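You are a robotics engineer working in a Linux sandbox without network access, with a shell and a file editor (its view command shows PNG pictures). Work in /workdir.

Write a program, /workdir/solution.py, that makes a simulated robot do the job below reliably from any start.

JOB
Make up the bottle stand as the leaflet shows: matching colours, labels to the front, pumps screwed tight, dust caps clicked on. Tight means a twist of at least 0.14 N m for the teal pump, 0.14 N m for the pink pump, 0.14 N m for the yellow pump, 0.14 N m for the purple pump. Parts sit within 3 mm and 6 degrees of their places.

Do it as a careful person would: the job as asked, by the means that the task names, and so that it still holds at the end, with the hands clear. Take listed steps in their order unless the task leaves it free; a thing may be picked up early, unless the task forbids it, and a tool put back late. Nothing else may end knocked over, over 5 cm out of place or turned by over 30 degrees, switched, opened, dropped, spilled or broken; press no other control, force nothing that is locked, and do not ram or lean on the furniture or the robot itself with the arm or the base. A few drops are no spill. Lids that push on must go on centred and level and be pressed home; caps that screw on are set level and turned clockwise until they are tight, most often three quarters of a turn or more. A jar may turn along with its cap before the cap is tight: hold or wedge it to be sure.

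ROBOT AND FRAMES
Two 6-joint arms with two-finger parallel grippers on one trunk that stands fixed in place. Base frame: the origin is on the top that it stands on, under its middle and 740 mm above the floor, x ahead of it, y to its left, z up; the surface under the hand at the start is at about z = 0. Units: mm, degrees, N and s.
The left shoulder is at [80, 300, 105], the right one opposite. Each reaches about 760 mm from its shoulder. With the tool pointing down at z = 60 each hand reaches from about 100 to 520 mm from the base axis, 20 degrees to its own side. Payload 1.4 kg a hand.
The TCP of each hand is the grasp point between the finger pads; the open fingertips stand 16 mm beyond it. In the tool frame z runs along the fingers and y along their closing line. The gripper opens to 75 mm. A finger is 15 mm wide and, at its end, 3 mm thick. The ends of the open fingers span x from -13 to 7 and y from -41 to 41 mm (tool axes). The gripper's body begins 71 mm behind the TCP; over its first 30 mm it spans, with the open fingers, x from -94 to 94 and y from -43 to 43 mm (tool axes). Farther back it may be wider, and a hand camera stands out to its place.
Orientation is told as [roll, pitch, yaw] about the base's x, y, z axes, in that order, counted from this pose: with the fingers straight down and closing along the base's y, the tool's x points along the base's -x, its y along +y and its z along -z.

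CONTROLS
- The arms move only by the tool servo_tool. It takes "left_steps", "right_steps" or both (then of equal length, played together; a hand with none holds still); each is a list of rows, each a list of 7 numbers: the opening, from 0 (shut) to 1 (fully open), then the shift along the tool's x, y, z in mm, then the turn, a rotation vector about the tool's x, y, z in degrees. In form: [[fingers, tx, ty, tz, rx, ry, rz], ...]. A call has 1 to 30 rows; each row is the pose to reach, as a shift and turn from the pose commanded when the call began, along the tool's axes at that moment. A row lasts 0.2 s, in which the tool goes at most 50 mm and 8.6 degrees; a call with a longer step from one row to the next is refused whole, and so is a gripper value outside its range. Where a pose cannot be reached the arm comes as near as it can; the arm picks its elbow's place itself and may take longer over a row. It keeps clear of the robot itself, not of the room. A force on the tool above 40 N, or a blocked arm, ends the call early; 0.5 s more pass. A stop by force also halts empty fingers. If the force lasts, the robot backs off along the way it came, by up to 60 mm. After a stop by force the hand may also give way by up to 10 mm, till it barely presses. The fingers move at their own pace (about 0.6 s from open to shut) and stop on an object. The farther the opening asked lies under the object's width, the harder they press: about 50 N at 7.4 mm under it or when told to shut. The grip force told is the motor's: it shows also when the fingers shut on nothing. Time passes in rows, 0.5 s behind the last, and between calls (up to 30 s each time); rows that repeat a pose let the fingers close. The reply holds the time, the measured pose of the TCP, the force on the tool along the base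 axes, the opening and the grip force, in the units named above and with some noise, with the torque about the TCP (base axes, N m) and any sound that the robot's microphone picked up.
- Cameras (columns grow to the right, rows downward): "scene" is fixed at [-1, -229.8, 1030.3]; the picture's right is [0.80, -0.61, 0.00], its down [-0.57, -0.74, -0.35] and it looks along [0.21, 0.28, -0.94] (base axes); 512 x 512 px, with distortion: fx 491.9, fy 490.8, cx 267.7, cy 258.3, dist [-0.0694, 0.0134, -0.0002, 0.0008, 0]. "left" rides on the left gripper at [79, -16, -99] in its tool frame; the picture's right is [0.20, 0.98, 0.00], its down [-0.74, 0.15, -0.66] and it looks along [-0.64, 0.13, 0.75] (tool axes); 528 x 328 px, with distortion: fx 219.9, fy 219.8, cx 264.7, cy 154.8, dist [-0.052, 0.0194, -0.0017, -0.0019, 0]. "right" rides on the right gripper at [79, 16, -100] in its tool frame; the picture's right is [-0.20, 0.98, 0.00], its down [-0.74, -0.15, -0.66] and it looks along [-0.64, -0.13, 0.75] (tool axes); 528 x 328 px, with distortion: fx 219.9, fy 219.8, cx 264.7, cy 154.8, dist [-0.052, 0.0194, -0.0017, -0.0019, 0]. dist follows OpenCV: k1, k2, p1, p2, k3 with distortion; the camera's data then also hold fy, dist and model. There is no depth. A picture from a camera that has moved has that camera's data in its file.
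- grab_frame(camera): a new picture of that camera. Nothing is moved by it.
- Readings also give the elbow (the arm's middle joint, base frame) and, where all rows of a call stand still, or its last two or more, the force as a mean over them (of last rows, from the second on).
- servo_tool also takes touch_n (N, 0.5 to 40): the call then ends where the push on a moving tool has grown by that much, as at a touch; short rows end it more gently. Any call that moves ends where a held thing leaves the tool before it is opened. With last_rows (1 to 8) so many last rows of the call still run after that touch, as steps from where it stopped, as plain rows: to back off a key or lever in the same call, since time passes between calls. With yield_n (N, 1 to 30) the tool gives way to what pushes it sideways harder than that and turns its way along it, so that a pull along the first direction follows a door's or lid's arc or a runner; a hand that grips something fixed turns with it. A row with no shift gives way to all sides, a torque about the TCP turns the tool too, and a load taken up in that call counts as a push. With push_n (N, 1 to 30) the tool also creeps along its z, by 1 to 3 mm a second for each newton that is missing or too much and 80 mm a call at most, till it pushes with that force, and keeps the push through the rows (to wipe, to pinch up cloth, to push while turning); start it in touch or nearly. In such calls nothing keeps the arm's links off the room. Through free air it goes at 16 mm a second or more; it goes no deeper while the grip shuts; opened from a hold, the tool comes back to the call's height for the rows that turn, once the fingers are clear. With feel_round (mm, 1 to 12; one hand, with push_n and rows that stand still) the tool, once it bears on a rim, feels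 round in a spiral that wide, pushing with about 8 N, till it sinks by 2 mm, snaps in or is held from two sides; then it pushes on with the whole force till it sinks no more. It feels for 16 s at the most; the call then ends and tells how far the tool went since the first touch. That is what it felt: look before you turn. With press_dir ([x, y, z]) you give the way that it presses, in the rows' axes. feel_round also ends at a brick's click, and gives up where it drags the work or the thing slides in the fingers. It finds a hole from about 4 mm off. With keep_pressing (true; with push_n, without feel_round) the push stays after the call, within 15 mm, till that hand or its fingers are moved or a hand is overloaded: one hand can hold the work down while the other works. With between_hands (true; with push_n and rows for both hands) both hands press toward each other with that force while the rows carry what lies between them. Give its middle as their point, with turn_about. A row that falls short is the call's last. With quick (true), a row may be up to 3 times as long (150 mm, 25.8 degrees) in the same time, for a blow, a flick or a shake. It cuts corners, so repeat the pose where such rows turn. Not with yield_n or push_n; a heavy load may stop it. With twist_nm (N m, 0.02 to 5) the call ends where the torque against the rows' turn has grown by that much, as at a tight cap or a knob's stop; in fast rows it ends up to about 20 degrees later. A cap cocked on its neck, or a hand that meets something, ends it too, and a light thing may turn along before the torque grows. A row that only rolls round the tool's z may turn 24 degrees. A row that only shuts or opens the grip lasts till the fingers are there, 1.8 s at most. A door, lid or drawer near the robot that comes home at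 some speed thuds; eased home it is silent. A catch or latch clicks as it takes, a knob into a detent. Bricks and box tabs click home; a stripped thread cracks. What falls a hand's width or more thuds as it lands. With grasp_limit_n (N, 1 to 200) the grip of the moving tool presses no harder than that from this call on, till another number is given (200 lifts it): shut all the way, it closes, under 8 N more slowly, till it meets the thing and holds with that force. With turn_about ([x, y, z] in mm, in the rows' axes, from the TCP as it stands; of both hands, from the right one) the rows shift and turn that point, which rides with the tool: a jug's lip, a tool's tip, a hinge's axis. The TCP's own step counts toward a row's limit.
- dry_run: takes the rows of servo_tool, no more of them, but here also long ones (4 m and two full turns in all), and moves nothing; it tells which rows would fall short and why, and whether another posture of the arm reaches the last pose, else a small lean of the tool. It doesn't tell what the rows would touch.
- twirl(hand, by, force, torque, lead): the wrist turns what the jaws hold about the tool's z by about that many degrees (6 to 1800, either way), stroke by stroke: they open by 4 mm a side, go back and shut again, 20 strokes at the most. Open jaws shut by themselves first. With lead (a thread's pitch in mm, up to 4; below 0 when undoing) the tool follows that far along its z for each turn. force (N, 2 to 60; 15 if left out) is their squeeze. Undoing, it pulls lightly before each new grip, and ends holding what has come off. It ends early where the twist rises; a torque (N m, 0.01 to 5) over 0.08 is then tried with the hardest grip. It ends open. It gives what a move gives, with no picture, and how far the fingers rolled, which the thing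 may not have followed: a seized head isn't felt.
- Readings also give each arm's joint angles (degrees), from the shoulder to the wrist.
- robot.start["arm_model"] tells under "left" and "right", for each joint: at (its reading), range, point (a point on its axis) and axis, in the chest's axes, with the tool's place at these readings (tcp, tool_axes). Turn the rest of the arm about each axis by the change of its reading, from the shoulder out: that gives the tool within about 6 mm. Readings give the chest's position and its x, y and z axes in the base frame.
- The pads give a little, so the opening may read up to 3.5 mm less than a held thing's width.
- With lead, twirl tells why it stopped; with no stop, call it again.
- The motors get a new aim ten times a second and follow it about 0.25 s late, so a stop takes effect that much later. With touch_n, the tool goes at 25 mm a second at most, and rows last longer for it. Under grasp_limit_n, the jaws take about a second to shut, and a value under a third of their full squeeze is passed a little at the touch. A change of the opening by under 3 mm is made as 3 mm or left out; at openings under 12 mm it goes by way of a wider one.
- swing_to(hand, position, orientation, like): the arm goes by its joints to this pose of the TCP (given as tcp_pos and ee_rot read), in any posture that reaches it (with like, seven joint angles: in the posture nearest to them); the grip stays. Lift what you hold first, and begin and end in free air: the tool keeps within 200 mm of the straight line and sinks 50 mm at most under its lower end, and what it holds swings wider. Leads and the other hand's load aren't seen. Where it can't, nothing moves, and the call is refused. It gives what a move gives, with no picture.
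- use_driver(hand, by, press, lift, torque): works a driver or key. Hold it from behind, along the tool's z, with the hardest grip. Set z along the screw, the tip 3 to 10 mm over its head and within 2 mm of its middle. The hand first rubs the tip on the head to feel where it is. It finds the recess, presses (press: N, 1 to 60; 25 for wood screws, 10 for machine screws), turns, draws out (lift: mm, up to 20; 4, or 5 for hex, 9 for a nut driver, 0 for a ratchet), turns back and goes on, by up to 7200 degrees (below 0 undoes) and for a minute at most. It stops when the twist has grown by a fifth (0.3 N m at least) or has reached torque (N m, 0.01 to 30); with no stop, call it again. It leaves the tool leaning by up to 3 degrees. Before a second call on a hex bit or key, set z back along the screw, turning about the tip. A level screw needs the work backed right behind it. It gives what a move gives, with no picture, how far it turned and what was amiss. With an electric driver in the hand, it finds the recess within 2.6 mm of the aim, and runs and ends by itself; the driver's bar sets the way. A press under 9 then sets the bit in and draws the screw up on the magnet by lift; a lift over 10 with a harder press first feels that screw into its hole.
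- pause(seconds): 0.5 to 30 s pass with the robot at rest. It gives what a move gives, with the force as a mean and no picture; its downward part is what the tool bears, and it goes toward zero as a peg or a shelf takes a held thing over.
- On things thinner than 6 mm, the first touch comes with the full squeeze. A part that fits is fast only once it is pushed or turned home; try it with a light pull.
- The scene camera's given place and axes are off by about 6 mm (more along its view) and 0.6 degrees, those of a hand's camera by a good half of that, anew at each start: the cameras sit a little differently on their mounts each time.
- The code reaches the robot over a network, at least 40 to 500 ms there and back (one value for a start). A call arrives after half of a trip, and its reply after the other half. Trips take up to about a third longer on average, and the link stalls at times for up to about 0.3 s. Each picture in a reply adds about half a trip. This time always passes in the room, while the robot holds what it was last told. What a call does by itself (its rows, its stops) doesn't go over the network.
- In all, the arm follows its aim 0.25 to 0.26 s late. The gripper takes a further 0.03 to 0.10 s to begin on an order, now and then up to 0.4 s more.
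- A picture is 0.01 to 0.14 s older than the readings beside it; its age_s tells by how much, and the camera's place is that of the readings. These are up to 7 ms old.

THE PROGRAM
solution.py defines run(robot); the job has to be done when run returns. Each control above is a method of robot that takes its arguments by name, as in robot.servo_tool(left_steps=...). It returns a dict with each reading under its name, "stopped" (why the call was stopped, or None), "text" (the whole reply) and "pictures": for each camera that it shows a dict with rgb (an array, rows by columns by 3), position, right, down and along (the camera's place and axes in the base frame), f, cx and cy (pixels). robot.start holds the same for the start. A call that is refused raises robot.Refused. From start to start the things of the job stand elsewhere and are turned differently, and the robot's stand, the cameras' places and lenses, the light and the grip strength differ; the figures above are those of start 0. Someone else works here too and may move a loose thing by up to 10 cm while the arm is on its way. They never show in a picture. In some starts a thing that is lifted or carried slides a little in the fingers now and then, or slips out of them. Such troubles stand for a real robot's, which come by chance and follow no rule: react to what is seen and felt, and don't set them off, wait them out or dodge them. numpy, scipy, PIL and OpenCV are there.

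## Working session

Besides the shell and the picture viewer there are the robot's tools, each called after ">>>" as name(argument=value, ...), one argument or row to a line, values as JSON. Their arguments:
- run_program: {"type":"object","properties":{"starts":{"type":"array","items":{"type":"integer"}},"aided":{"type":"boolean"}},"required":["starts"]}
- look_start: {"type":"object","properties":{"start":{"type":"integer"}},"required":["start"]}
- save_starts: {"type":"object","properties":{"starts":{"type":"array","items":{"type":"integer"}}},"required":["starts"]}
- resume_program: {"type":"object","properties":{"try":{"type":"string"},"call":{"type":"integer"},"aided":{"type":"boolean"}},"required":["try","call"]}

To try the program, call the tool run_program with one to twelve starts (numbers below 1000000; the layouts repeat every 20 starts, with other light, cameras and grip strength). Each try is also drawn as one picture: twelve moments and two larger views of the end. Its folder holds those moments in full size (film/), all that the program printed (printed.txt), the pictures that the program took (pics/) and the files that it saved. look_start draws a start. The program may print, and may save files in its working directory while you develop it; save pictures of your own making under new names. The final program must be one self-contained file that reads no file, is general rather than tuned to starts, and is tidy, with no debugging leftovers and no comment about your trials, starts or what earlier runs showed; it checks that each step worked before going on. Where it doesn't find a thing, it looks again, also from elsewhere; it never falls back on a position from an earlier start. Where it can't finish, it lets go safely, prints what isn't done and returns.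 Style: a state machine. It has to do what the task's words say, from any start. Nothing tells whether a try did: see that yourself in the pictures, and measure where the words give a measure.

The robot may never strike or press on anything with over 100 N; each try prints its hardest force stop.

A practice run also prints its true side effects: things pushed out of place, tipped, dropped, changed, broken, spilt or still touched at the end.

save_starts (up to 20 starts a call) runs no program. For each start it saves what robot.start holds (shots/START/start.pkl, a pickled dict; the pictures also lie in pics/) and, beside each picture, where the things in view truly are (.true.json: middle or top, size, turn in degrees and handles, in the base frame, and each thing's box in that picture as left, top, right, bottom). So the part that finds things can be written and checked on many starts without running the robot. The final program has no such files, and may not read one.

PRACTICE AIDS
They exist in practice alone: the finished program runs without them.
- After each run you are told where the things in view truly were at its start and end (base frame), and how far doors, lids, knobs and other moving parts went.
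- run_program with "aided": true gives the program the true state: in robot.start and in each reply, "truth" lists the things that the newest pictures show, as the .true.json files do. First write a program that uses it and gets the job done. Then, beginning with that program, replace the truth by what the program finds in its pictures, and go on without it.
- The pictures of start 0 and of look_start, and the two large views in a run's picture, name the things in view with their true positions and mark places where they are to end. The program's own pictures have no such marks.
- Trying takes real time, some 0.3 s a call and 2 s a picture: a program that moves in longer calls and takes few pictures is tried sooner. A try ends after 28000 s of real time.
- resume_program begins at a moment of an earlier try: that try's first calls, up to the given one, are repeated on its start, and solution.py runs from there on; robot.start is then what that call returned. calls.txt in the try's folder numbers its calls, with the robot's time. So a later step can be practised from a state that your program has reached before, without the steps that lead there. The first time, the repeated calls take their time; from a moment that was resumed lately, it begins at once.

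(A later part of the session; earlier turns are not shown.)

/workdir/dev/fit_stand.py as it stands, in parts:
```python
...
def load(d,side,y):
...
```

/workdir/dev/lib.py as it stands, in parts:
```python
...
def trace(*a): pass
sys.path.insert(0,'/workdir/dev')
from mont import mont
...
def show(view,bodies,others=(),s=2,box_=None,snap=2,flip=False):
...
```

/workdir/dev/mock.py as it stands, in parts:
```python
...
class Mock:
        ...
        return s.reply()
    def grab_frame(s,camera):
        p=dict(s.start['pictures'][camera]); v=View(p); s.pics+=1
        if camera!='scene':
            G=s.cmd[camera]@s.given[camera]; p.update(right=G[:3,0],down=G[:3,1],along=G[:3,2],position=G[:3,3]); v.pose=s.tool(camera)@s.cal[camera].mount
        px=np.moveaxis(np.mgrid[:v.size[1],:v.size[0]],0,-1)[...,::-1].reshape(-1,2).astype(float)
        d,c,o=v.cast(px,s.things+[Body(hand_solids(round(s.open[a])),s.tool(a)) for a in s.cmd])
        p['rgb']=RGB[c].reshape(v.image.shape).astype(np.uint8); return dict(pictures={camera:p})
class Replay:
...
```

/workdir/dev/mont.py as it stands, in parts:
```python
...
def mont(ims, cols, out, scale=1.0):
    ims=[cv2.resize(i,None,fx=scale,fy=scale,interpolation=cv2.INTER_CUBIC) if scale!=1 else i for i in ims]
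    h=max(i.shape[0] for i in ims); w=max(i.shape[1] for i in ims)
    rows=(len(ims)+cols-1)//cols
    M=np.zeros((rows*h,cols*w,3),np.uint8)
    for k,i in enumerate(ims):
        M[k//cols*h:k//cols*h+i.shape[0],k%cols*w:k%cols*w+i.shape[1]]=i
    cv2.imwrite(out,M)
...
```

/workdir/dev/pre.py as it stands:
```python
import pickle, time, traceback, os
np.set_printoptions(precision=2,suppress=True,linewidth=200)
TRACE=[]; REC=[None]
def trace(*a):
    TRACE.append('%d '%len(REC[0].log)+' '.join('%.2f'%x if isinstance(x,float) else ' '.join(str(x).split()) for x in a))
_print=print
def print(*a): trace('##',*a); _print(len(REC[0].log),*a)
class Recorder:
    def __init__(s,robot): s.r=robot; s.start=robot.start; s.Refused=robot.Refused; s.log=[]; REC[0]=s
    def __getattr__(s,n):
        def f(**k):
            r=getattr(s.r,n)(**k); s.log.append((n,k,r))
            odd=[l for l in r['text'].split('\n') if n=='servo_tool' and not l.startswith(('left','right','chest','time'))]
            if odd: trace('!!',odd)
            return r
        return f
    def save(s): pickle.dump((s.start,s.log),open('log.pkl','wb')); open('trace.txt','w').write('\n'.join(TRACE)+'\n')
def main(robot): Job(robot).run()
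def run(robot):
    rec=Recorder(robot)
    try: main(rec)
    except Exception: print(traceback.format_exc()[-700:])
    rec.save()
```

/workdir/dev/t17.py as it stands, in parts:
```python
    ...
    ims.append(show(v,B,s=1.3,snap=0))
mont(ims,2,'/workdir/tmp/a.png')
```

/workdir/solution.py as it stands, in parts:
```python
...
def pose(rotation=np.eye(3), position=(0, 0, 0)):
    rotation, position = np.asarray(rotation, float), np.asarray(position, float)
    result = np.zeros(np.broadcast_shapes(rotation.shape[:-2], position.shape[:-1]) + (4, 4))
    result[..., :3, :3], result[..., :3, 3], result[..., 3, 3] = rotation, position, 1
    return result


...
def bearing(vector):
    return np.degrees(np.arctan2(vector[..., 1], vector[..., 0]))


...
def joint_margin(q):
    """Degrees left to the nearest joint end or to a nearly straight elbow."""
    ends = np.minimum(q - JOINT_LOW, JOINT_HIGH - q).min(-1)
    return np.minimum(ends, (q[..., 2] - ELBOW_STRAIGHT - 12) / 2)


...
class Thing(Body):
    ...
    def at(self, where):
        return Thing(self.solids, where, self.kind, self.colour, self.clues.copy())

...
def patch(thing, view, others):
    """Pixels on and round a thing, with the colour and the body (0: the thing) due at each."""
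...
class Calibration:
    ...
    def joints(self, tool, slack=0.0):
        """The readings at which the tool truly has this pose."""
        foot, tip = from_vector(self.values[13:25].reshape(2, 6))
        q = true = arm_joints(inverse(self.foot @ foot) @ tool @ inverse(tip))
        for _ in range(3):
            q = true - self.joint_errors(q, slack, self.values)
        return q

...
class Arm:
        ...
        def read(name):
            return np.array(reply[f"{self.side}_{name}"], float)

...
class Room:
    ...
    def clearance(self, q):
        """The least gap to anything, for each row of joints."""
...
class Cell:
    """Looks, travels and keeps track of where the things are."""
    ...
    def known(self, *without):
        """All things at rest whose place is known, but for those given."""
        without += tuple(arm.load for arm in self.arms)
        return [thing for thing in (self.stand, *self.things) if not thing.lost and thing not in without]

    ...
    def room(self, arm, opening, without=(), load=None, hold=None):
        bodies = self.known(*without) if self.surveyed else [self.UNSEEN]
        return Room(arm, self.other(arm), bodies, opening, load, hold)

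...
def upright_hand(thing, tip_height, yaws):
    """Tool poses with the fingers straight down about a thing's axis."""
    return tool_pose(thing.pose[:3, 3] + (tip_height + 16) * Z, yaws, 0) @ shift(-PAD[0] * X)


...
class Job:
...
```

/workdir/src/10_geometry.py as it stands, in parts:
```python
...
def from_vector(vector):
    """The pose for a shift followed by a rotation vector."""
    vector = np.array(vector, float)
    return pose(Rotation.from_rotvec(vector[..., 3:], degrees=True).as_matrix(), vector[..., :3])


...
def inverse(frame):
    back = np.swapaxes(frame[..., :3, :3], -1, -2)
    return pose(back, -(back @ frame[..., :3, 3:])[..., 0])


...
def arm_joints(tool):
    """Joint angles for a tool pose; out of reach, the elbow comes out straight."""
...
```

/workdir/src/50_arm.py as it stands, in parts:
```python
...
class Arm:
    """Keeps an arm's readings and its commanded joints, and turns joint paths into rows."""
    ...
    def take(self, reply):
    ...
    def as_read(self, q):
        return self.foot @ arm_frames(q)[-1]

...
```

```bash
cd /workdir; grep -v " stand " runs/018_start25/trace.txt | awk '$1>180 && $1<403' | cut -c1-130; echo; grep -v " stand " runs/018_start20/trace.txt | awk '$1>185 && $1<324' | cut -c1-130
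```

```text
182 load [-0.32 0.06 1.18 0.29 1.12 0.3 ] 101 163 39.30
185 catch 22 0.42 9.53 [ 1.7 -3. 0.4]
186 down -0.72 [ 1.8 -2.3 2.6]
190 seat purple bottle 0.88 [ 0.03 0.04 -1.34 -0.05 0.18 1.28]
190 plan teal pump right 28.00 2.26 True
193 confirm teal pump 0.87 [ 0.61 0.24 0.12 -0. 0. -2.24] [0. 0. 0. 0.]
199 load [-0.3 -0.27 -0.53 0.18 1.8 -0.19] 72 85 25.60
202 load [-0.03 -0.09 0.05 0.04 0.13 -0.04] 71 83 25.60
202 aim [-1.53 -0.86 -0. 0. -0. -1.23] 68 78
208 catch 70 0.42 59.24 [1. 2. 0.9]
210 load [ 0.07 -0.02 -0.05 0.02 0.12 -0.02] 71 82 25.60
210 aim [-0.12 -1.81 -0. 0. -0. -1.58] 47 101
212 catch 8 0.40 3.14 [0.1 0.9 0.9]
213 down 1.25 [1.5 3. 1.3]
219 seat teal pump 0.86 [ 1.98 2.05 6.2 -0.88 0.96 0.8 ]
226 stroke [0.03 0.07 0.08 0.06]
232 stroke [0. 0.03 0.02 0.09]
238 stroke [-0.03 0.01 0.09 0.07]
244 stroke [-0.01 0.07 0.04 0.07]
250 stroke [-0.02 0.05 0.03 0.06]
256 stroke [-0.01 0.08 0.05 0.03]
262 stroke [0.02 0.03 0.05 0.05]
268 stroke [-0.05 0.09 0.03 0.06]
274 stroke [-0.01 0.07 0.07 0.04]
280 stroke [-0.03 0.07 0.07 0.06]
286 stroke [0.02 0.07 0.04 0.02]
291 !! ['stopped in row 9 (left hand): the held thing left the tool; the commanded pose is now the measured one']
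291 ## screw: the left arm was stopped (stopped in row 9 (left hand): the held thing left the tool; the commanded pose is now the 
293 plan teal pump left 15.00 1.21 True
295 confirm teal pump 0.89 [-4.02 5.28 -0.08 0. -0. 6.41] [0. 0. 0. 0.]
301 load [ 3.28 -0.09 3.09 0.65 8.79 -0.46] 50 95 25.50
304 load [ 1.75 -0.78 -4.18 1.05 -5.14 -0.92] 62 96 25.50
304 aim [ 0.89 -0.35 0. 0. 0. 1.52] 13 102
310 catch 70 0.35 60.04 [-0.2 -1.4 0.1]
312 load [ 0.8 -0.27 -1.08 0.39 2.1 -0.3 ] 55 99 25.50
312 aim [ 1.01 -1.01 0. 0. 0. -2.73] 19 112
318 catch 8 6.35 17.05 [-2.7 2.2 17.9]
319 wobbled 16.94 [-4.1 2.4 16.8]
321 load [-1.17 0.65 4.03 1.46 7.81 -1.3 ] 64 98 25.50
321 aim [ 1.41 0.41 0. 0. 0. -4.48] 21 114
327 catch 8 5.53 13.27 [ 0.6 0.5 14. ]
328 wobbled 13.07 [-0.5 0.5 13.1]
330 load [ 2.46 -0.47 -2.29 0.3 0.74 -0.35] 54 102 25.60
330 aim [ 1.88 0.96 0. -0. 0. 3.56] 22 85
336 catch 8 1.72 12.08 [-2.8 1.5 17.8]
337 wobbled 10.51 [-3.4 1.8 15.9]
339 load [ 1.15 0.17 -0.63 0.1 2.58 -0.05] 56 106 25.80
339 aim [ 0.5 0.38 0. -0. 0. 0.41] 13 100
345 catch 8 1.62 10.84 [-2.4 0.9 18. ]
346 wobbled 8.87 [-3.2 2.4 17.5]
348 load [ 1.95 0.28 0.22 0.23 11.81 -0.32] 49 107 25.80
348 aim [ 1.43 -1.55 0. 0. 0. -6.93] 22 86
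354 catch 8 1.12 8.84 [-2.3 1.4 15. ]
355 wobbled 8.68 [-2.5 1.8 13.8]
357 load [ 1.96 -1.07 -3.32 -0.2 -9.41 0.05] 50 110 25.80
357 aim [ 0.45 1.3 0. -0. 0. 5.49] 14 66
363 catch 8 1.88 9.12 [-4.3 2.4 17.8]
364 wobbled 8.63 [-3.3 3.8 16.8]
366 load [ 5.16 0.09 -0.18 0.24 14.21 -0.34] 61 112 25.90
366 aim [-1.29 1.63 -0. -0. -0. -1.34] 25 79
372 catch 8 2.16 7.33 [-2.7 0.7 12.3]
373 wobbled 7.11 [-3. 1.7 9.6]
375 load [-0.43 0.18 14.79 0.27 -2.89 -0.45] 53 110 25.90
375 aim [ 0.65 1.16 0. -0. 0. 0.88] 16 66
381 catch 8 12.38 0.80 [-0.7 -0.2 2.7]
382 down 1.12 [-0.7 1.6 3.7]
387 seat teal pump 0.27 [-0.01 0.04 11.11 -0.02 -0. -0. ]
387 ## screw: the teal pump does not sit on its bottle
396 plan pink pump right 22.00 1.49 True
398 confirm pink pump 0.90 [0.78 0.57 0.03 0. 0. 3.1 ] [0. 0. 0. 0.]
402 ## pick: the fingers do not get round the pink pump

186 seat purple bottle 0.84 [-0.12 -0.05 -2.85 -0.24 0.46 -0.75]
186 plan teal pump right 34.00 3.15 True
189 confirm teal pump 0.86 [ 0.15 -0.31 0.05 -0. 0. 1.52] [0. 0. 0. 0.]
194 load [-0.01 0.24 -0.52 -0.13 3.7 0.2 ] 71 83 25.50
197 load [-0.11 0.08 0.03 -0.17 0.08 0.27] 73 84 25.50
197 aim [ 0.12 -0.39 -0. -0. 0. -0.98] 65 68
203 catch 70 1.09 58.50 [1. 2. 2.6]
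205 load [-0.29 -0.03 0.28 -0. -0.18 0.01] 70 84 25.50
205 aim [-0.26 -1.29 -0. -0. 0. -1.6 ] 52 104
207 catch 8 0.58 0.97 [1.4 1.8 0.3]
208 down -0.42 [0.1 0.4 1.7]
213 plan teal pump left 22.00 1.69 True
216 confirm teal pump 0.88 [ 0.36 3.04 0. -0. 0. -4.77] [0. 0. 0. 0.]
221 load [-0.16 -0.11 0.5 0.4 1.93 -0.35] 75 85 25.80
224 load [-0.07 -0.03 0.21 0.12 0.86 -0.13] 70 85 25.80
224 aim [ 0.65 -1.01 0. 0. 0. -0.2 ] 20 104
227 catch 70 0.47 60.59 [ 3. -2.5 1.9]
229 load [ 0.07 -0.04 -0.22 -0.05 -0.29 0.05] 72 86 25.80
229 aim [ 1.16 0.86 0. -0. 0. -0.59] 44 122
235 catch 8 9.43 17.97 [-3.3 2.4 19.7]
236 wobbled 17.87 [-4.2 2. 18.5]
238 load [-0.36 0.07 -0.62 -0.12 6.75 0.12] 64 90 25.80
238 aim [ 0.79 -0.06 0. 0. 0. -0.46] 34 138
244 catch 8 8.84 14.60 [-2.2 2.9 22.5]
245 wobbled 15.48 [-3. 2.2 20. ]
247 load [ 0.03 0.82 -1.56 1.37 6.96 -1.92] 52 90 25.80
247 aim [-1.14 0.65 -0. 0. -0. -0.02] 41 128
253 catch 8 7.31 13.85 [-0.9 0.6 21.2]
254 wobbled 13.84 [-1.9 1.5 20.1]
256 load [-0.1 -1.07 -4.37 -0.72 -3.96 1.04] 51 94 25.80
256 aim [-3.52 2.04 -0. -0. -0. 0.29] 46 113
262 catch 8 4.06 12.55 [-0.9 1. 25. ]
263 wobbled 12.03 [-1.8 1.8 25.6]
265 load [-2.88 -0.13 -3.07 -0.02 -0.72 0. ] 47 88 25.80
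265 aim [-0.53 1.35 -0. 0. -0. 0.89] 38 133
271 catch 8 4.48 11.78 [ 3.1 1.4 30.1]
272 wobbled 11.62 [ 1.2 0.8 29.1]
273 !! ['stops so far: 1', 'stopped in row 4 (left hand): the arm was blocked (hand on something outside); the commanded pose is n
273 ## lower: the left arm was stopped (stopped in row 4 (left hand): the arm was blocked (hand on something outside); the command
274 !! ['stops so far: 1']
275 !! ['stops so far: 1']
276 !! ['stops so far: 1']
277 load [ 1.47 -1.01 -5.4 0.45 10.48 -0.87] 52 94 25.80
278 !! ['stops so far: 1']
279 !! ['stops so far: 1']
280 !! ['stops so far: 1']
281 !! ['stops so far: 1']
282 !! ['stops so far: 1']
283 !! ['stops so far: 1']
283 catch 62.00 0.73 53.30 [ 0.4 -0.3 1.9]
284 !! ['stops so far: 1']
284 down 28.86 [-0.9 0.2 8. ]
284 ## lower: the teal pump does not go all the way down
285 !! ['stops so far: 1']
286 !! ['stops so far: 1']
287 !! ['stops so far: 1']
288 load [-5.95 0.96 6.44 -0.11 5.56 0.42] 61 84 25.80
289 !! ['stops so far: 1']
290 !! ['stops so far: 1']
291 !! ['stops so far: 1']
292 !! ['stops so far: 1']
293 !! ['stops so far: 1']
293 catch 62.00 0.13 52.28 [0.3 0.6 1.7]
294 !! ['stops so far: 1']
294 down 14.48 [-0.1 0.7 5. ]
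294 ## lower: the teal pump does not go all the way down
295 !! ['stops so far: 1']
296 !! ['stops so far: 1']
297 !! ['stops so far: 1']
298 load [-1.01 0.43 0.92 -0.23 -1.32 0.55] 59 81 25.80
299 !! ['stops so far: 1']
300 !! ['stops so far: 1']
301 !! ['stops so far: 1']
301 catch 62.00 0.44 52.83 [ 0.8 -0.2 1.6]
302 !! ['stops so far: 1']
302 down 14.83 [ 0.8 -0.7 3.8]
302 ## lower: the teal pump does not go all the way down
303 !! ['stops so far: 1']
304 !! ['stops so far: 1']
305 !! ['stops so far: 1']
306 load [-0.28 0.22 0.23 -0.14 -0.26 0.31] 61 78 25.80
307 !! ['stops so far: 1']
308 !! ['stops so far: 1']
309 !! ['stops so far: 1']
309 catch 62.00 0.57 52.70 [-0.2 0.8 0. ]
310 !! ['stops so far: 1']
310 down -1.85 [ 0.8 -0.4 -0.3]
311 !! ['stops so far: 1']
312 !! ['stops so far: 1']
313 !! ['stops so far: 1']
313 plan pink pump right 22.00 2.06 True
314 !! ['stops so far: 1']
315 !! ['stops so far: 1']
316 confirm pink pump 0.87 [ 0.51 0.57 0.02 -0. -0. 2.05] [0. 0. 0. 0.]
317 !! ['stops so far: 1']
318 !! ['stops so far: 1']
319 !! ['stops so far: 1']
320 !! ['stops so far: 1']
321 !! ['stops so far: 1']
322 load [ 2.45 1.02 -4.53 -0.58 -2.18 0.47] 63 92 25.80
322 ## carry: the pink pump sits too far askew in the fingers
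323 !! ['stops so far: 1']
323 ## carry: the pink pump sits too far askew in the fingers
```

View /workdir/runs/018_start25/film.png

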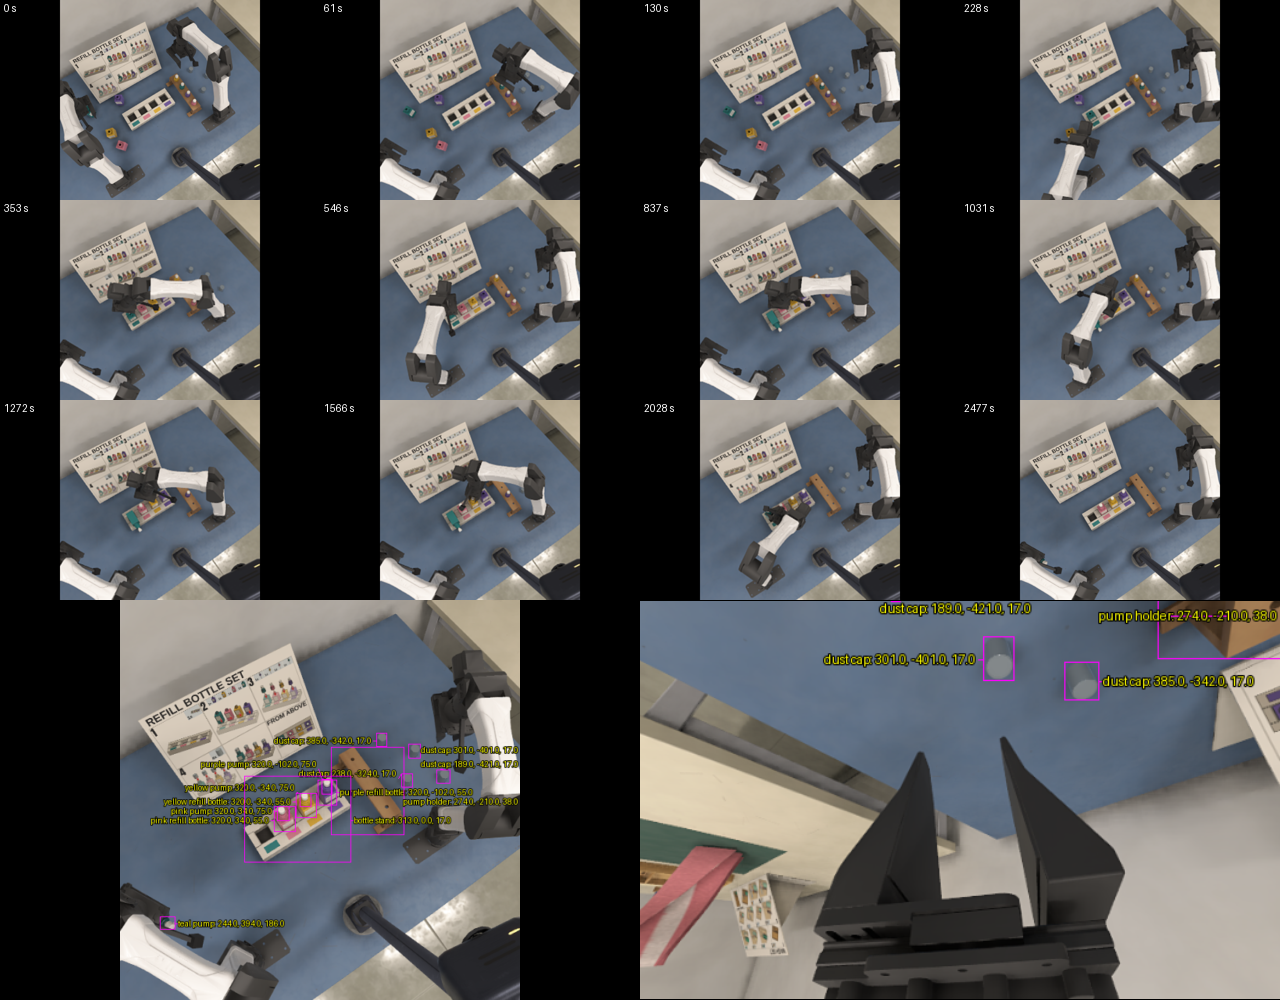

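```bash
cd /workdir; cat > dev/tl.py <<'E'
import pickle,sys,glob
# tl.py run from to words...: true states in the log
start,log=pickle.load(open(glob.glob(f'/workdir/runs/{sys.argv[1]}/log.pkl')[0],'rb')); last=None
for i,(n,k,r) in enumerate(log,1):
    if int(sys.argv[2])<=i<=int(sys.argv[3]) and n=='grab_frame':
        s=[(t['name'].split()[-1],*t['centre'],t['yaw'],t['tilt']) for t in r.get('truth',[]) if all(w in t['name'] for w in sys.argv[4:])]
        if s!=last: print(i,k['camera'][0],str(s).replace('.0','').replace("'",'').replace(',',''))
        last=s
E
python dev/tl.py 018_start25 190 305 teal; python dev/tl.py 018_start20 186 230 teal;  python dev/tl.py 018_start20 313 333 pink pump; grep -E "stroke|turned" runs/018_start25/trace.txt | awk '$1>400' | cut -d' ' -f2- | sed 's/stroke //' | tr '\n' ' '; sed -i "s/('left','right','chest','time'))\]/('left','right','chest','time','stops so'))]/" dev/pre.py
cat > dev/rp.py <<'E'
# replay a run with the program that made it; hook(job,state,n) is called before each state
import sys,glob,pickle,re
sys.path.insert(0,'/workdir/dev')
from mock import Replay,show,mont,classimg,np,cv2
def replay(d,until,patch=None):
    src=open(glob.glob(f'/workdir/runs/{d}/solution.py')[0]).read(); src=src[:src.index('import pickle, time')] if 'import pickle, time' in src else src
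    import types; M=types.ModuleType('sol'); sys.modules['sol']=M; M.trace=lambda *a:None; M.print=lambda *a:None
    exec(patch(src) if patch else src,M.__dict__); r=Replay(d); r.log=r.log[:until]; j=M.Job(r); shots={}
    look=M.Cell.look
    def spy(c,arm,*a,**k):
        v=look(c,arm,*a,**k); shots[r.i]=(v,[t.at(t.pose.copy()) for t in c.known()]); return v
    M.Cell.look=spy
    try: j.run()
    except EOFError as e: print(e)
    return M,j,shots
def draw(shot,s=2,box_=None,snap=2):
    v,things=shot; parts=v.robot_parts; v.robot_parts=parts[:1]; im=show(v,things+parts[1:],s=s,box_=box_,flip=True,snap=snap); v.robot_parts=parts; return im
E
cat > dev/t19.py <<'E'
from rp import *
M,j,S=replay('018_start25',222)
mont([draw(S[k],2.5,[140,40,400,290]) for k in (202,210,219)],3,'/workdir/tmp/a.png')
M,j,S=replay('018_start20',211); t=j.cell.pumps[0]; a=j.cell.arms[0]
yaws=M.bearing(t.middle-a.foot[:3,3])+np.arange(126,-127,-21)
for h in (-1.5,63.5):
    q=a.calibration.joints(M.upright_hand(t,h,yaws)); print(M.joint_margin(q).round(),q[:,3].round(),j.cell.room(a,39,[t]).clearance(q).round())
print(a.calibration.values)
E
python dev/t19.py
```

```text
190 l [(bottle 320 102 55 -90 0) (pump 301 -210 69 -91 0)]
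199 r [(bottle 320 102 55 -90 0) (pump 300 -211 148 -91 0)]
202 r [(bottle 320 102 55 -90 0) (pump 320 100 158 -15 1)]
210 r [(bottle 320 102 55 -90 0) (pump 318 102 99 -15 2)]
219 l [(bottle 320 102 55 -90 0) (pump 320 102 83 -15 0)]
295 l [(bottle 320 102 55 -90 0) (pump 320 102 75 -15 0)]
301 l [(bottle 318 103 134 -90 1) (pump 318 103 154 -15 1)]
304 l [(bottle 329 92 137 -97 8) (pump 327 94 157 -21 8)]
186 l [(bottle 320 152 55 -89 0) (pump 334 -226 69 -90 0)]
194 r [(bottle 320 152 55 -89 0) (pump 333 -226 148 -90 1)]
197 r [(bottle 320 152 55 -89 0) (pump 322 152 158 -18 3)]
205 r [(bottle 320 152 55 -89 0) (pump 320 153 98 -17 4)]
216 l [(bottle 320 153 55 -90 0) (pump 320 153 83 -17 0)]
221 l [(bottle 317 154 133 -90 1) (pump 318 154 160 -17 1)]
224 l [(bottle 319 150 132 -86 1) (pump 318 150 160 -13 1)]
229 l [(bottle 322 148 77 -86 3) (pump 321 149 105 -13 3)]
316 r [(pump 224 -226 69 -90 0)]
322 r [(pump 222 -226 148 -90 0)]
327 r [(pump 226 -225 136 -90 2)]
[-0.04 0.05] [-0.03 0.05] [0. 0.06] [0. 0.04] [0. 0.08] [0.03 0.04] [0.02 0.01] [0.01 0.08] [-0.02 0.05] [-0.02 0.07] [0. 0.06] [-0.04 0.04] [0.01 0.03] [-0.03 0.06] [-0.03 0.08] [-0.03 0.06] [-0.03 0.07] [0.02 0.07] [0. 0.04] [-0.03 0.01] [0. 0.08] [0. 0.05] [-0.03 0.05] [0.02 0.11] [-0.02 0.07] [-0.02 0.04] [0.01 0.07] [-0.02 0.05] [-0.04 0.04] [0. 0.07] [-0.01 0.07] [0.02 0.02] [-0.03 0.09] [-0.03 0.06] [0.01 0.07] [-0.03 0.04] [-0.01 0.06] [-0.01 0.02] [-0.02 0.03] [0.03 0.06] [-0.01 0.06] [-0.02 0.01] [-0.01 0.02] [-0.01 0.03] [0.03 0.07] [0.03 0.05] [-0.01 0.04] [0.04 0.08] [0.01 0.07] [0.02 0.07] [-0.01 0.05] [0.06 0.01] [0.01 0.08] [-0.02 0.29] [-0.03 0.43] turned 1155.00 4 left [-0.05 -0.19 -0. 0.43 -0.56 0.07] [0.01 0.09] [0.03 0.06] [0.03 0.06] [0. 0.05] [0.04 0.08] [0.02 0.04] [0.01 0.08] [0.03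 0.07] [-0.02 0.04] [0. 0.06] [0. 0.05] [-0.01 0.1 ] [-0.01 0.07] [0. 0.04] [0.02 0.04] [-0.01 0.06] [-0.01 0.05] [-0.03 0.06] [-0.02 0.07] [-0.02 0.07] [-0.03 0.06] [-0.02 0.08] [-0.01 0.08] [-0.03 0.04] [0.03 0.05] [-0.03 0.04] [0.01 0.02] [-0.01 0.03] [0.02 0.04] [0.02 0.05] [0.01 0.07] [0. 0.07] [0.02 0.06] [0. 0.05] [-0.01 0.07] [0.01 0.1 ] [0.01 0.05] [-0.01 0.09] [-0.03 0.07] [-0.03 0.06] [0.04 0.03] [-0.05 0.06] [-0.02 0.04] [0.01 0.07] [0.01 0.04] [-0.02 0.09] [-0.02 0.08] [-0.05 0.04] [-0.01 0.04] [0. 0.08] [-0.01 0.06] [-0.03 0.07] [0. 0.05] [-0.03 0.23] [-0.03 0.38] [0. 0.33] turned 1176.00 4 right [ 0.79 0.3 5.43 -5.87 -0.3 0.56] [0.02 0.1 0.06 0.07] [0. 0.06 0.05 0.06] [0.01 0.06 0.09 0.09] [0. 0.06 0.08 0.05] [0.01 0.07 0.06 0.05] [0. 0.06 0.06 0.04] [0.01 0.04 0.05 0.05] [0.01 0.06 0.08 0.07] [0.02 0.06 0.07 0.08] [-0.01 0.02 0.07 0.05] [-0.03 0.06 0.4 ] [0.01 0.43] turned 1155.00 16 right [ 1.07 0.67 5.3 -6.13 -0.15 0.26] end of log
end of log
[-8. 12. 11. 11. 10.  9.  9.  9.  9. 10. 11. 12.  5.] [76. 76. 77. 77. 78. 79. 79. 79. 79. 78. 77. 76. 76.] [6. 6. 6. 6. 6. 6. 6. 6. 6. 6. 6. 6. 6.]
[-8. -3. -3. -4. -5. -6. -6. -6. -6. -5. -4. -3. -3.] [90. 91. 91. 92. 93. 94. 94. 94. 94. 93. 92. 91. 91.] [100. 100. 100. 100.  99.  91.  85.  81.  81.  84.  91.  94.  83.]
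[  0.2   -0.08  -1.31  -5.74  -2.68  -0.44   0.     0.02   0.24   0.26   0.88   0.    -0.09 -13.93  42.91   4.44   0.34   0.12   0.35   0.64  -0.05  -0.66  -0.08   0.04   0.05]
```

View /workdir/tmp/a.png

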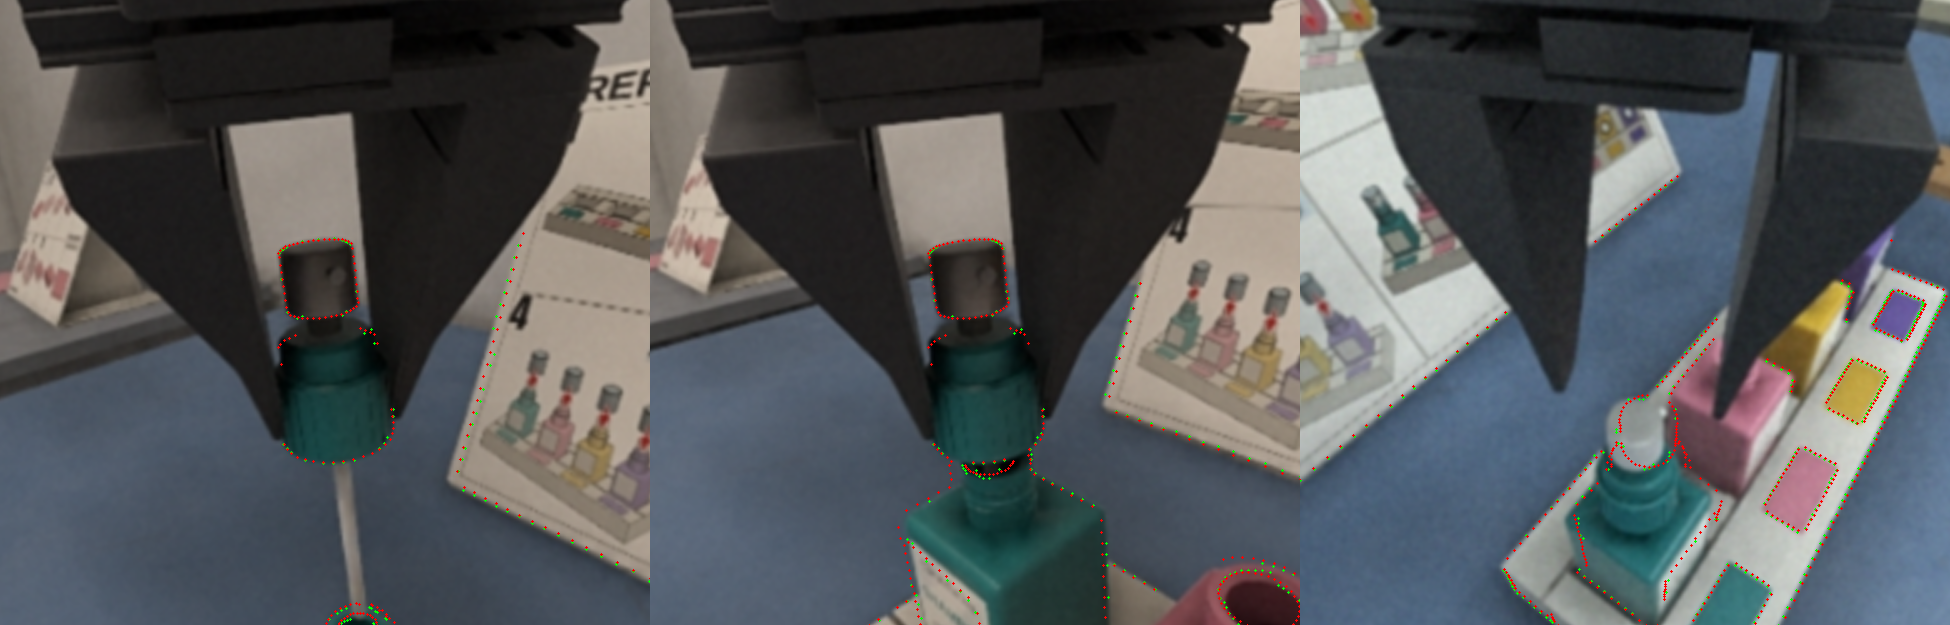

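```bash
cd /workdir; cat > dev/sync.py <<'E'
from mock import *
# command (integrated from the rows) against reading, per call
def sync(d,side):
    start,log=pickle.load(open(glob.glob(f'/workdir/runs/{d}/log.pkl')[0],'rb'))
    class R: pass
    R.start=start; a=Arm(R,side); C=a.as_read(a.q); out=[]
    for i,(n,k,r) in enumerate(log,1):
        rows=k.get(side+'_steps')
        if rows:
            Q=arm_joints(inverse(a.foot)@C@from_vector(np.array(rows)[:,1:])); C=C@from_vector(rows[-1][1:]); a.take(r); out.append((i,Q,a.q,r))
            if r['stopped']: C=a.as_read(a.q)
    return out
if __name__=='__main__':
    for i,Q,q,r in sync(*sys.argv[1:3]):
        if int(sys.argv[3])<=i<=int(sys.argv[4]): print(i,len(Q),Q[-1].round(),(Q[-1]-q).round(1),'m%.0f'%joint_margin(Q).min(),r['time_s'],np.array(r[sys.argv[2]+'_ft_force']))
E
python dev/sync.py 018_start25 right 190 404
```

```text
192 10 [ 26. -18. 114.  60. -17. -40.] [ 0.3 -0.1  0.2 -0.1 -0.4 -0.6] m9 328.6 [-0.6 -0.3  0.5]
194 10 [ 27. -18. 127.  48. -18. -43.] [ 0.3  0.5 -0.1  0.1 -0.6 -0.6] m29 331.4 [ 0.4 -0.8  1.8]
195 11 [ 27. -18. 127.  48. -18. -43.] [ 0.2 -0.1  0.   0.2 -0.  -0.2] m39 334.2 [-0.7  0.  -0.7]
196 11 [ 27. -18. 127.  48. -18. -43.] [ 0.   0.1 -0.3  0.3 -0.1 -0.3] m39 337.0 [0.3 0.2 0.4]
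197 4 [ 27. -18. 127.  48. -18. -43.] [ 0.   0.2 -0.3  0.3 -0.1 -0.2] m40 339.5 [-0.2 -0.7  0.7]
198 11 [ 27. -16. 108.  66. -18. -43.] [-0.   0.4 -0.6  0.3 -0.  -0. ] m22 342.3 [-1.3 -1.  -0.7]
200 17 [57. 30. 52. 67.  3. -0.] [ 0.1  0.7 -1.1  0.6  0.2  0.1] m13 346.5 [-0.6 -1.6 -0.9]
201 2 [57. 29. 55. 64.  3. -0.] [ 0.  -0.  -0.5  0.1  0.1  0.1] m14 347.5 [1.  2.2 0.8]
203 11 [57. 28. 58. 63.  3. -1.] [-0.1  0.1 -0.7  0.2  0.  -0. ] m16 350.5 [ 0.9  2.4 -0.1]
204 11 [57. 28. 58. 63.  3. -0.] [-0.1  0.1 -0.6  0.1  0.1 -0.1] m16 353.4 [0.1 1.6 0.7]
205 11 [57. 28. 58. 62.  3. -0.] [ 0.1  0.2 -0.4  0.2 -0.1 -0. ] m16 356.1 [3.5 5.2 3.2]
206 11 [57. 28. 58. 63.  3. -0.] [ 0.   0.2 -0.7  0.3  0.   0.1] m16 359.0 [-0.5 -0.4 -0.7]
207 11 [57. 28. 58. 63.  3. -0.] [-0.   0.3 -0.9  0.4 -0.  -0. ] m16 361.8 [-0.6 -1.  -1. ]
208 5 [57. 27. 62. 59.  3. -0.] [-0.  -0.1 -0.4  0.  -0.1 -0.1] m16 363.4 [1.  2.  0.9]
209 8 [57. 25. 75. 48.  3. -0.] [-0.  -0.3 -0.  -0.3 -0.  -0. ] m19 365.6 [0.8 1.4 0.4]
211 11 [57. 24. 77. 47.  3. -0.] [-0.   0.  -0.5  0.1 -0.1 -0. ] m25 368.6 [-0.6 -0.6 -1.4]
212 5 [57. 24. 80. 43.  3. -0.] [-0.   0.   0.5 -0.3 -0.2 -0.1] m26 370.2 [0.1 0.9 0.9]
213 1 [57. 24. 80. 43.  3. -0.] [-0.2  0.1  0.4 -0.3 -0.1 -0. ] m27 370.9 [1.5 3.  1.3]
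214 1 [57. 24. 80. 44.  3. -0.] [ 0.   0.  -0.3  0.1 -0.2 -0.1] m27 371.8 [-1.4 -1.7 -0.2]
215 4 [57. 24. 80. 44.  3. -0.] [-0.   0.1 -0.2  0.1 -0.2 -0.1] m27 373.4 [-0.7 -2.3 -0.4]
216 8 [56. 26. 65. 57.  3. -0.] [-0.   0.4 -0.5  0.2 -0.1  0. ] m19 375.6 [-1.1 -1.8 -1. ]
217 20 [-30. -22. 104.  80.  -0.  -0.] [-0.1 -0.1 -0.1  0.4 -0.3 -0. ] m8 380.2 [ 0.4 -0.1  0.5]
395 21 [66. 36. 49. 85. 10. 51.] [ 0.   0.9 -1.1  0.7  0.2  0.4] m3 763.4 [-0.7 -0.5 -0.6]
397 13 [ 34. -37. 123.  71.   2.  -1.] [ 0.1 -0.2  0.3  0.  -0.5 -0.5] m4 770.0 [-0.2  0.4  0.5]
399 10 [ 34. -39. 136.  59.   3.   2.] [-0.1 -0.5  3.2 -2.8  0.4  0.8] m18 772.7 [-0.4  0.   1.2]
400 11 [ 34. -39. 136.  59.   3.   2.] [-0.2 -0.3  3.  -2.5  0.1  0.9] m28 775.5 [1.  0.3 0.7]
401 11 [ 33. -40. 138.  58.   3.   3.] [-0.4 -0.6  4.8 -4.1  0.3  1.4] m30 776.3 [-0.3 -0.3 -0.4]
402 11 [ 33. -40. 140.  56.   3.   3.] [-0.5 -0.9  6.6 -5.7  0.4  1.9] m31 777.1 [0.1 1.2 1.1]
403 4 [ 33. -40. 140.  56.   3.   3.] [-0.5 -1.   6.7 -5.7  0.4  1.9] m32 778.7 [0.2 0.4 0.9]
404 7 [ 33. -37. 128.  65.   3.   3.] [ 0.  -1.5  6.5 -5.   0.1  1.2] m23 780.7 [ 0.2 -0.2  0.7]
```

```bash
cd /workdir && ls && ls src dev && wc -l src/*
```

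```text
dev
pics
runs
shots
solution.py
src
start0
tmp
dev:
all.sh
base.py
build.sh
cache.py
cal1.py
cal2.py
cal3.py
calib.py
col1.py
crop.py
e1.py
e10.py
e11.py
e2.py
e3.py
e4.py
e5.py
e6.py
e7.py
e8.py
e9.py
fit_finger.py
fit_parts.py
fit_stand.py
lib.py
mock.py
mont.py
pre.py
rp.py
shapefit.py
sk.py
sync.py
t1.py
t10.py
t11.py
t12.py
t13.py
t14.py
t15.py
t16.py
t17.py
t18.py
t19.py
t2.py
t3.py
t4.py
t5.py
t6.py
t7.py
t8.py
t9.py
tl.py
vis0.py
vis1.py

src:
10_geometry.py
20_solids.py
25_shapes.py
30_view.py
35_things.py
40_calibration.py
50_arm.py
55_clearance.py
60_cell.py
65_planning.py
70_job.py
90_main.py
  170 src/10_geometry.py
  113 src/20_solids.py
   72 src/25_shapes.py
  217 src/30_view.py
  264 src/35_things.py
   69 src/40_calibration.py
  110 src/50_arm.py
  121 src/55_clearance.py
  249 src/60_cell.py
  140 src/65_planning.py
  385 src/70_job.py
    2 src/90_main.py
 1912 total
```

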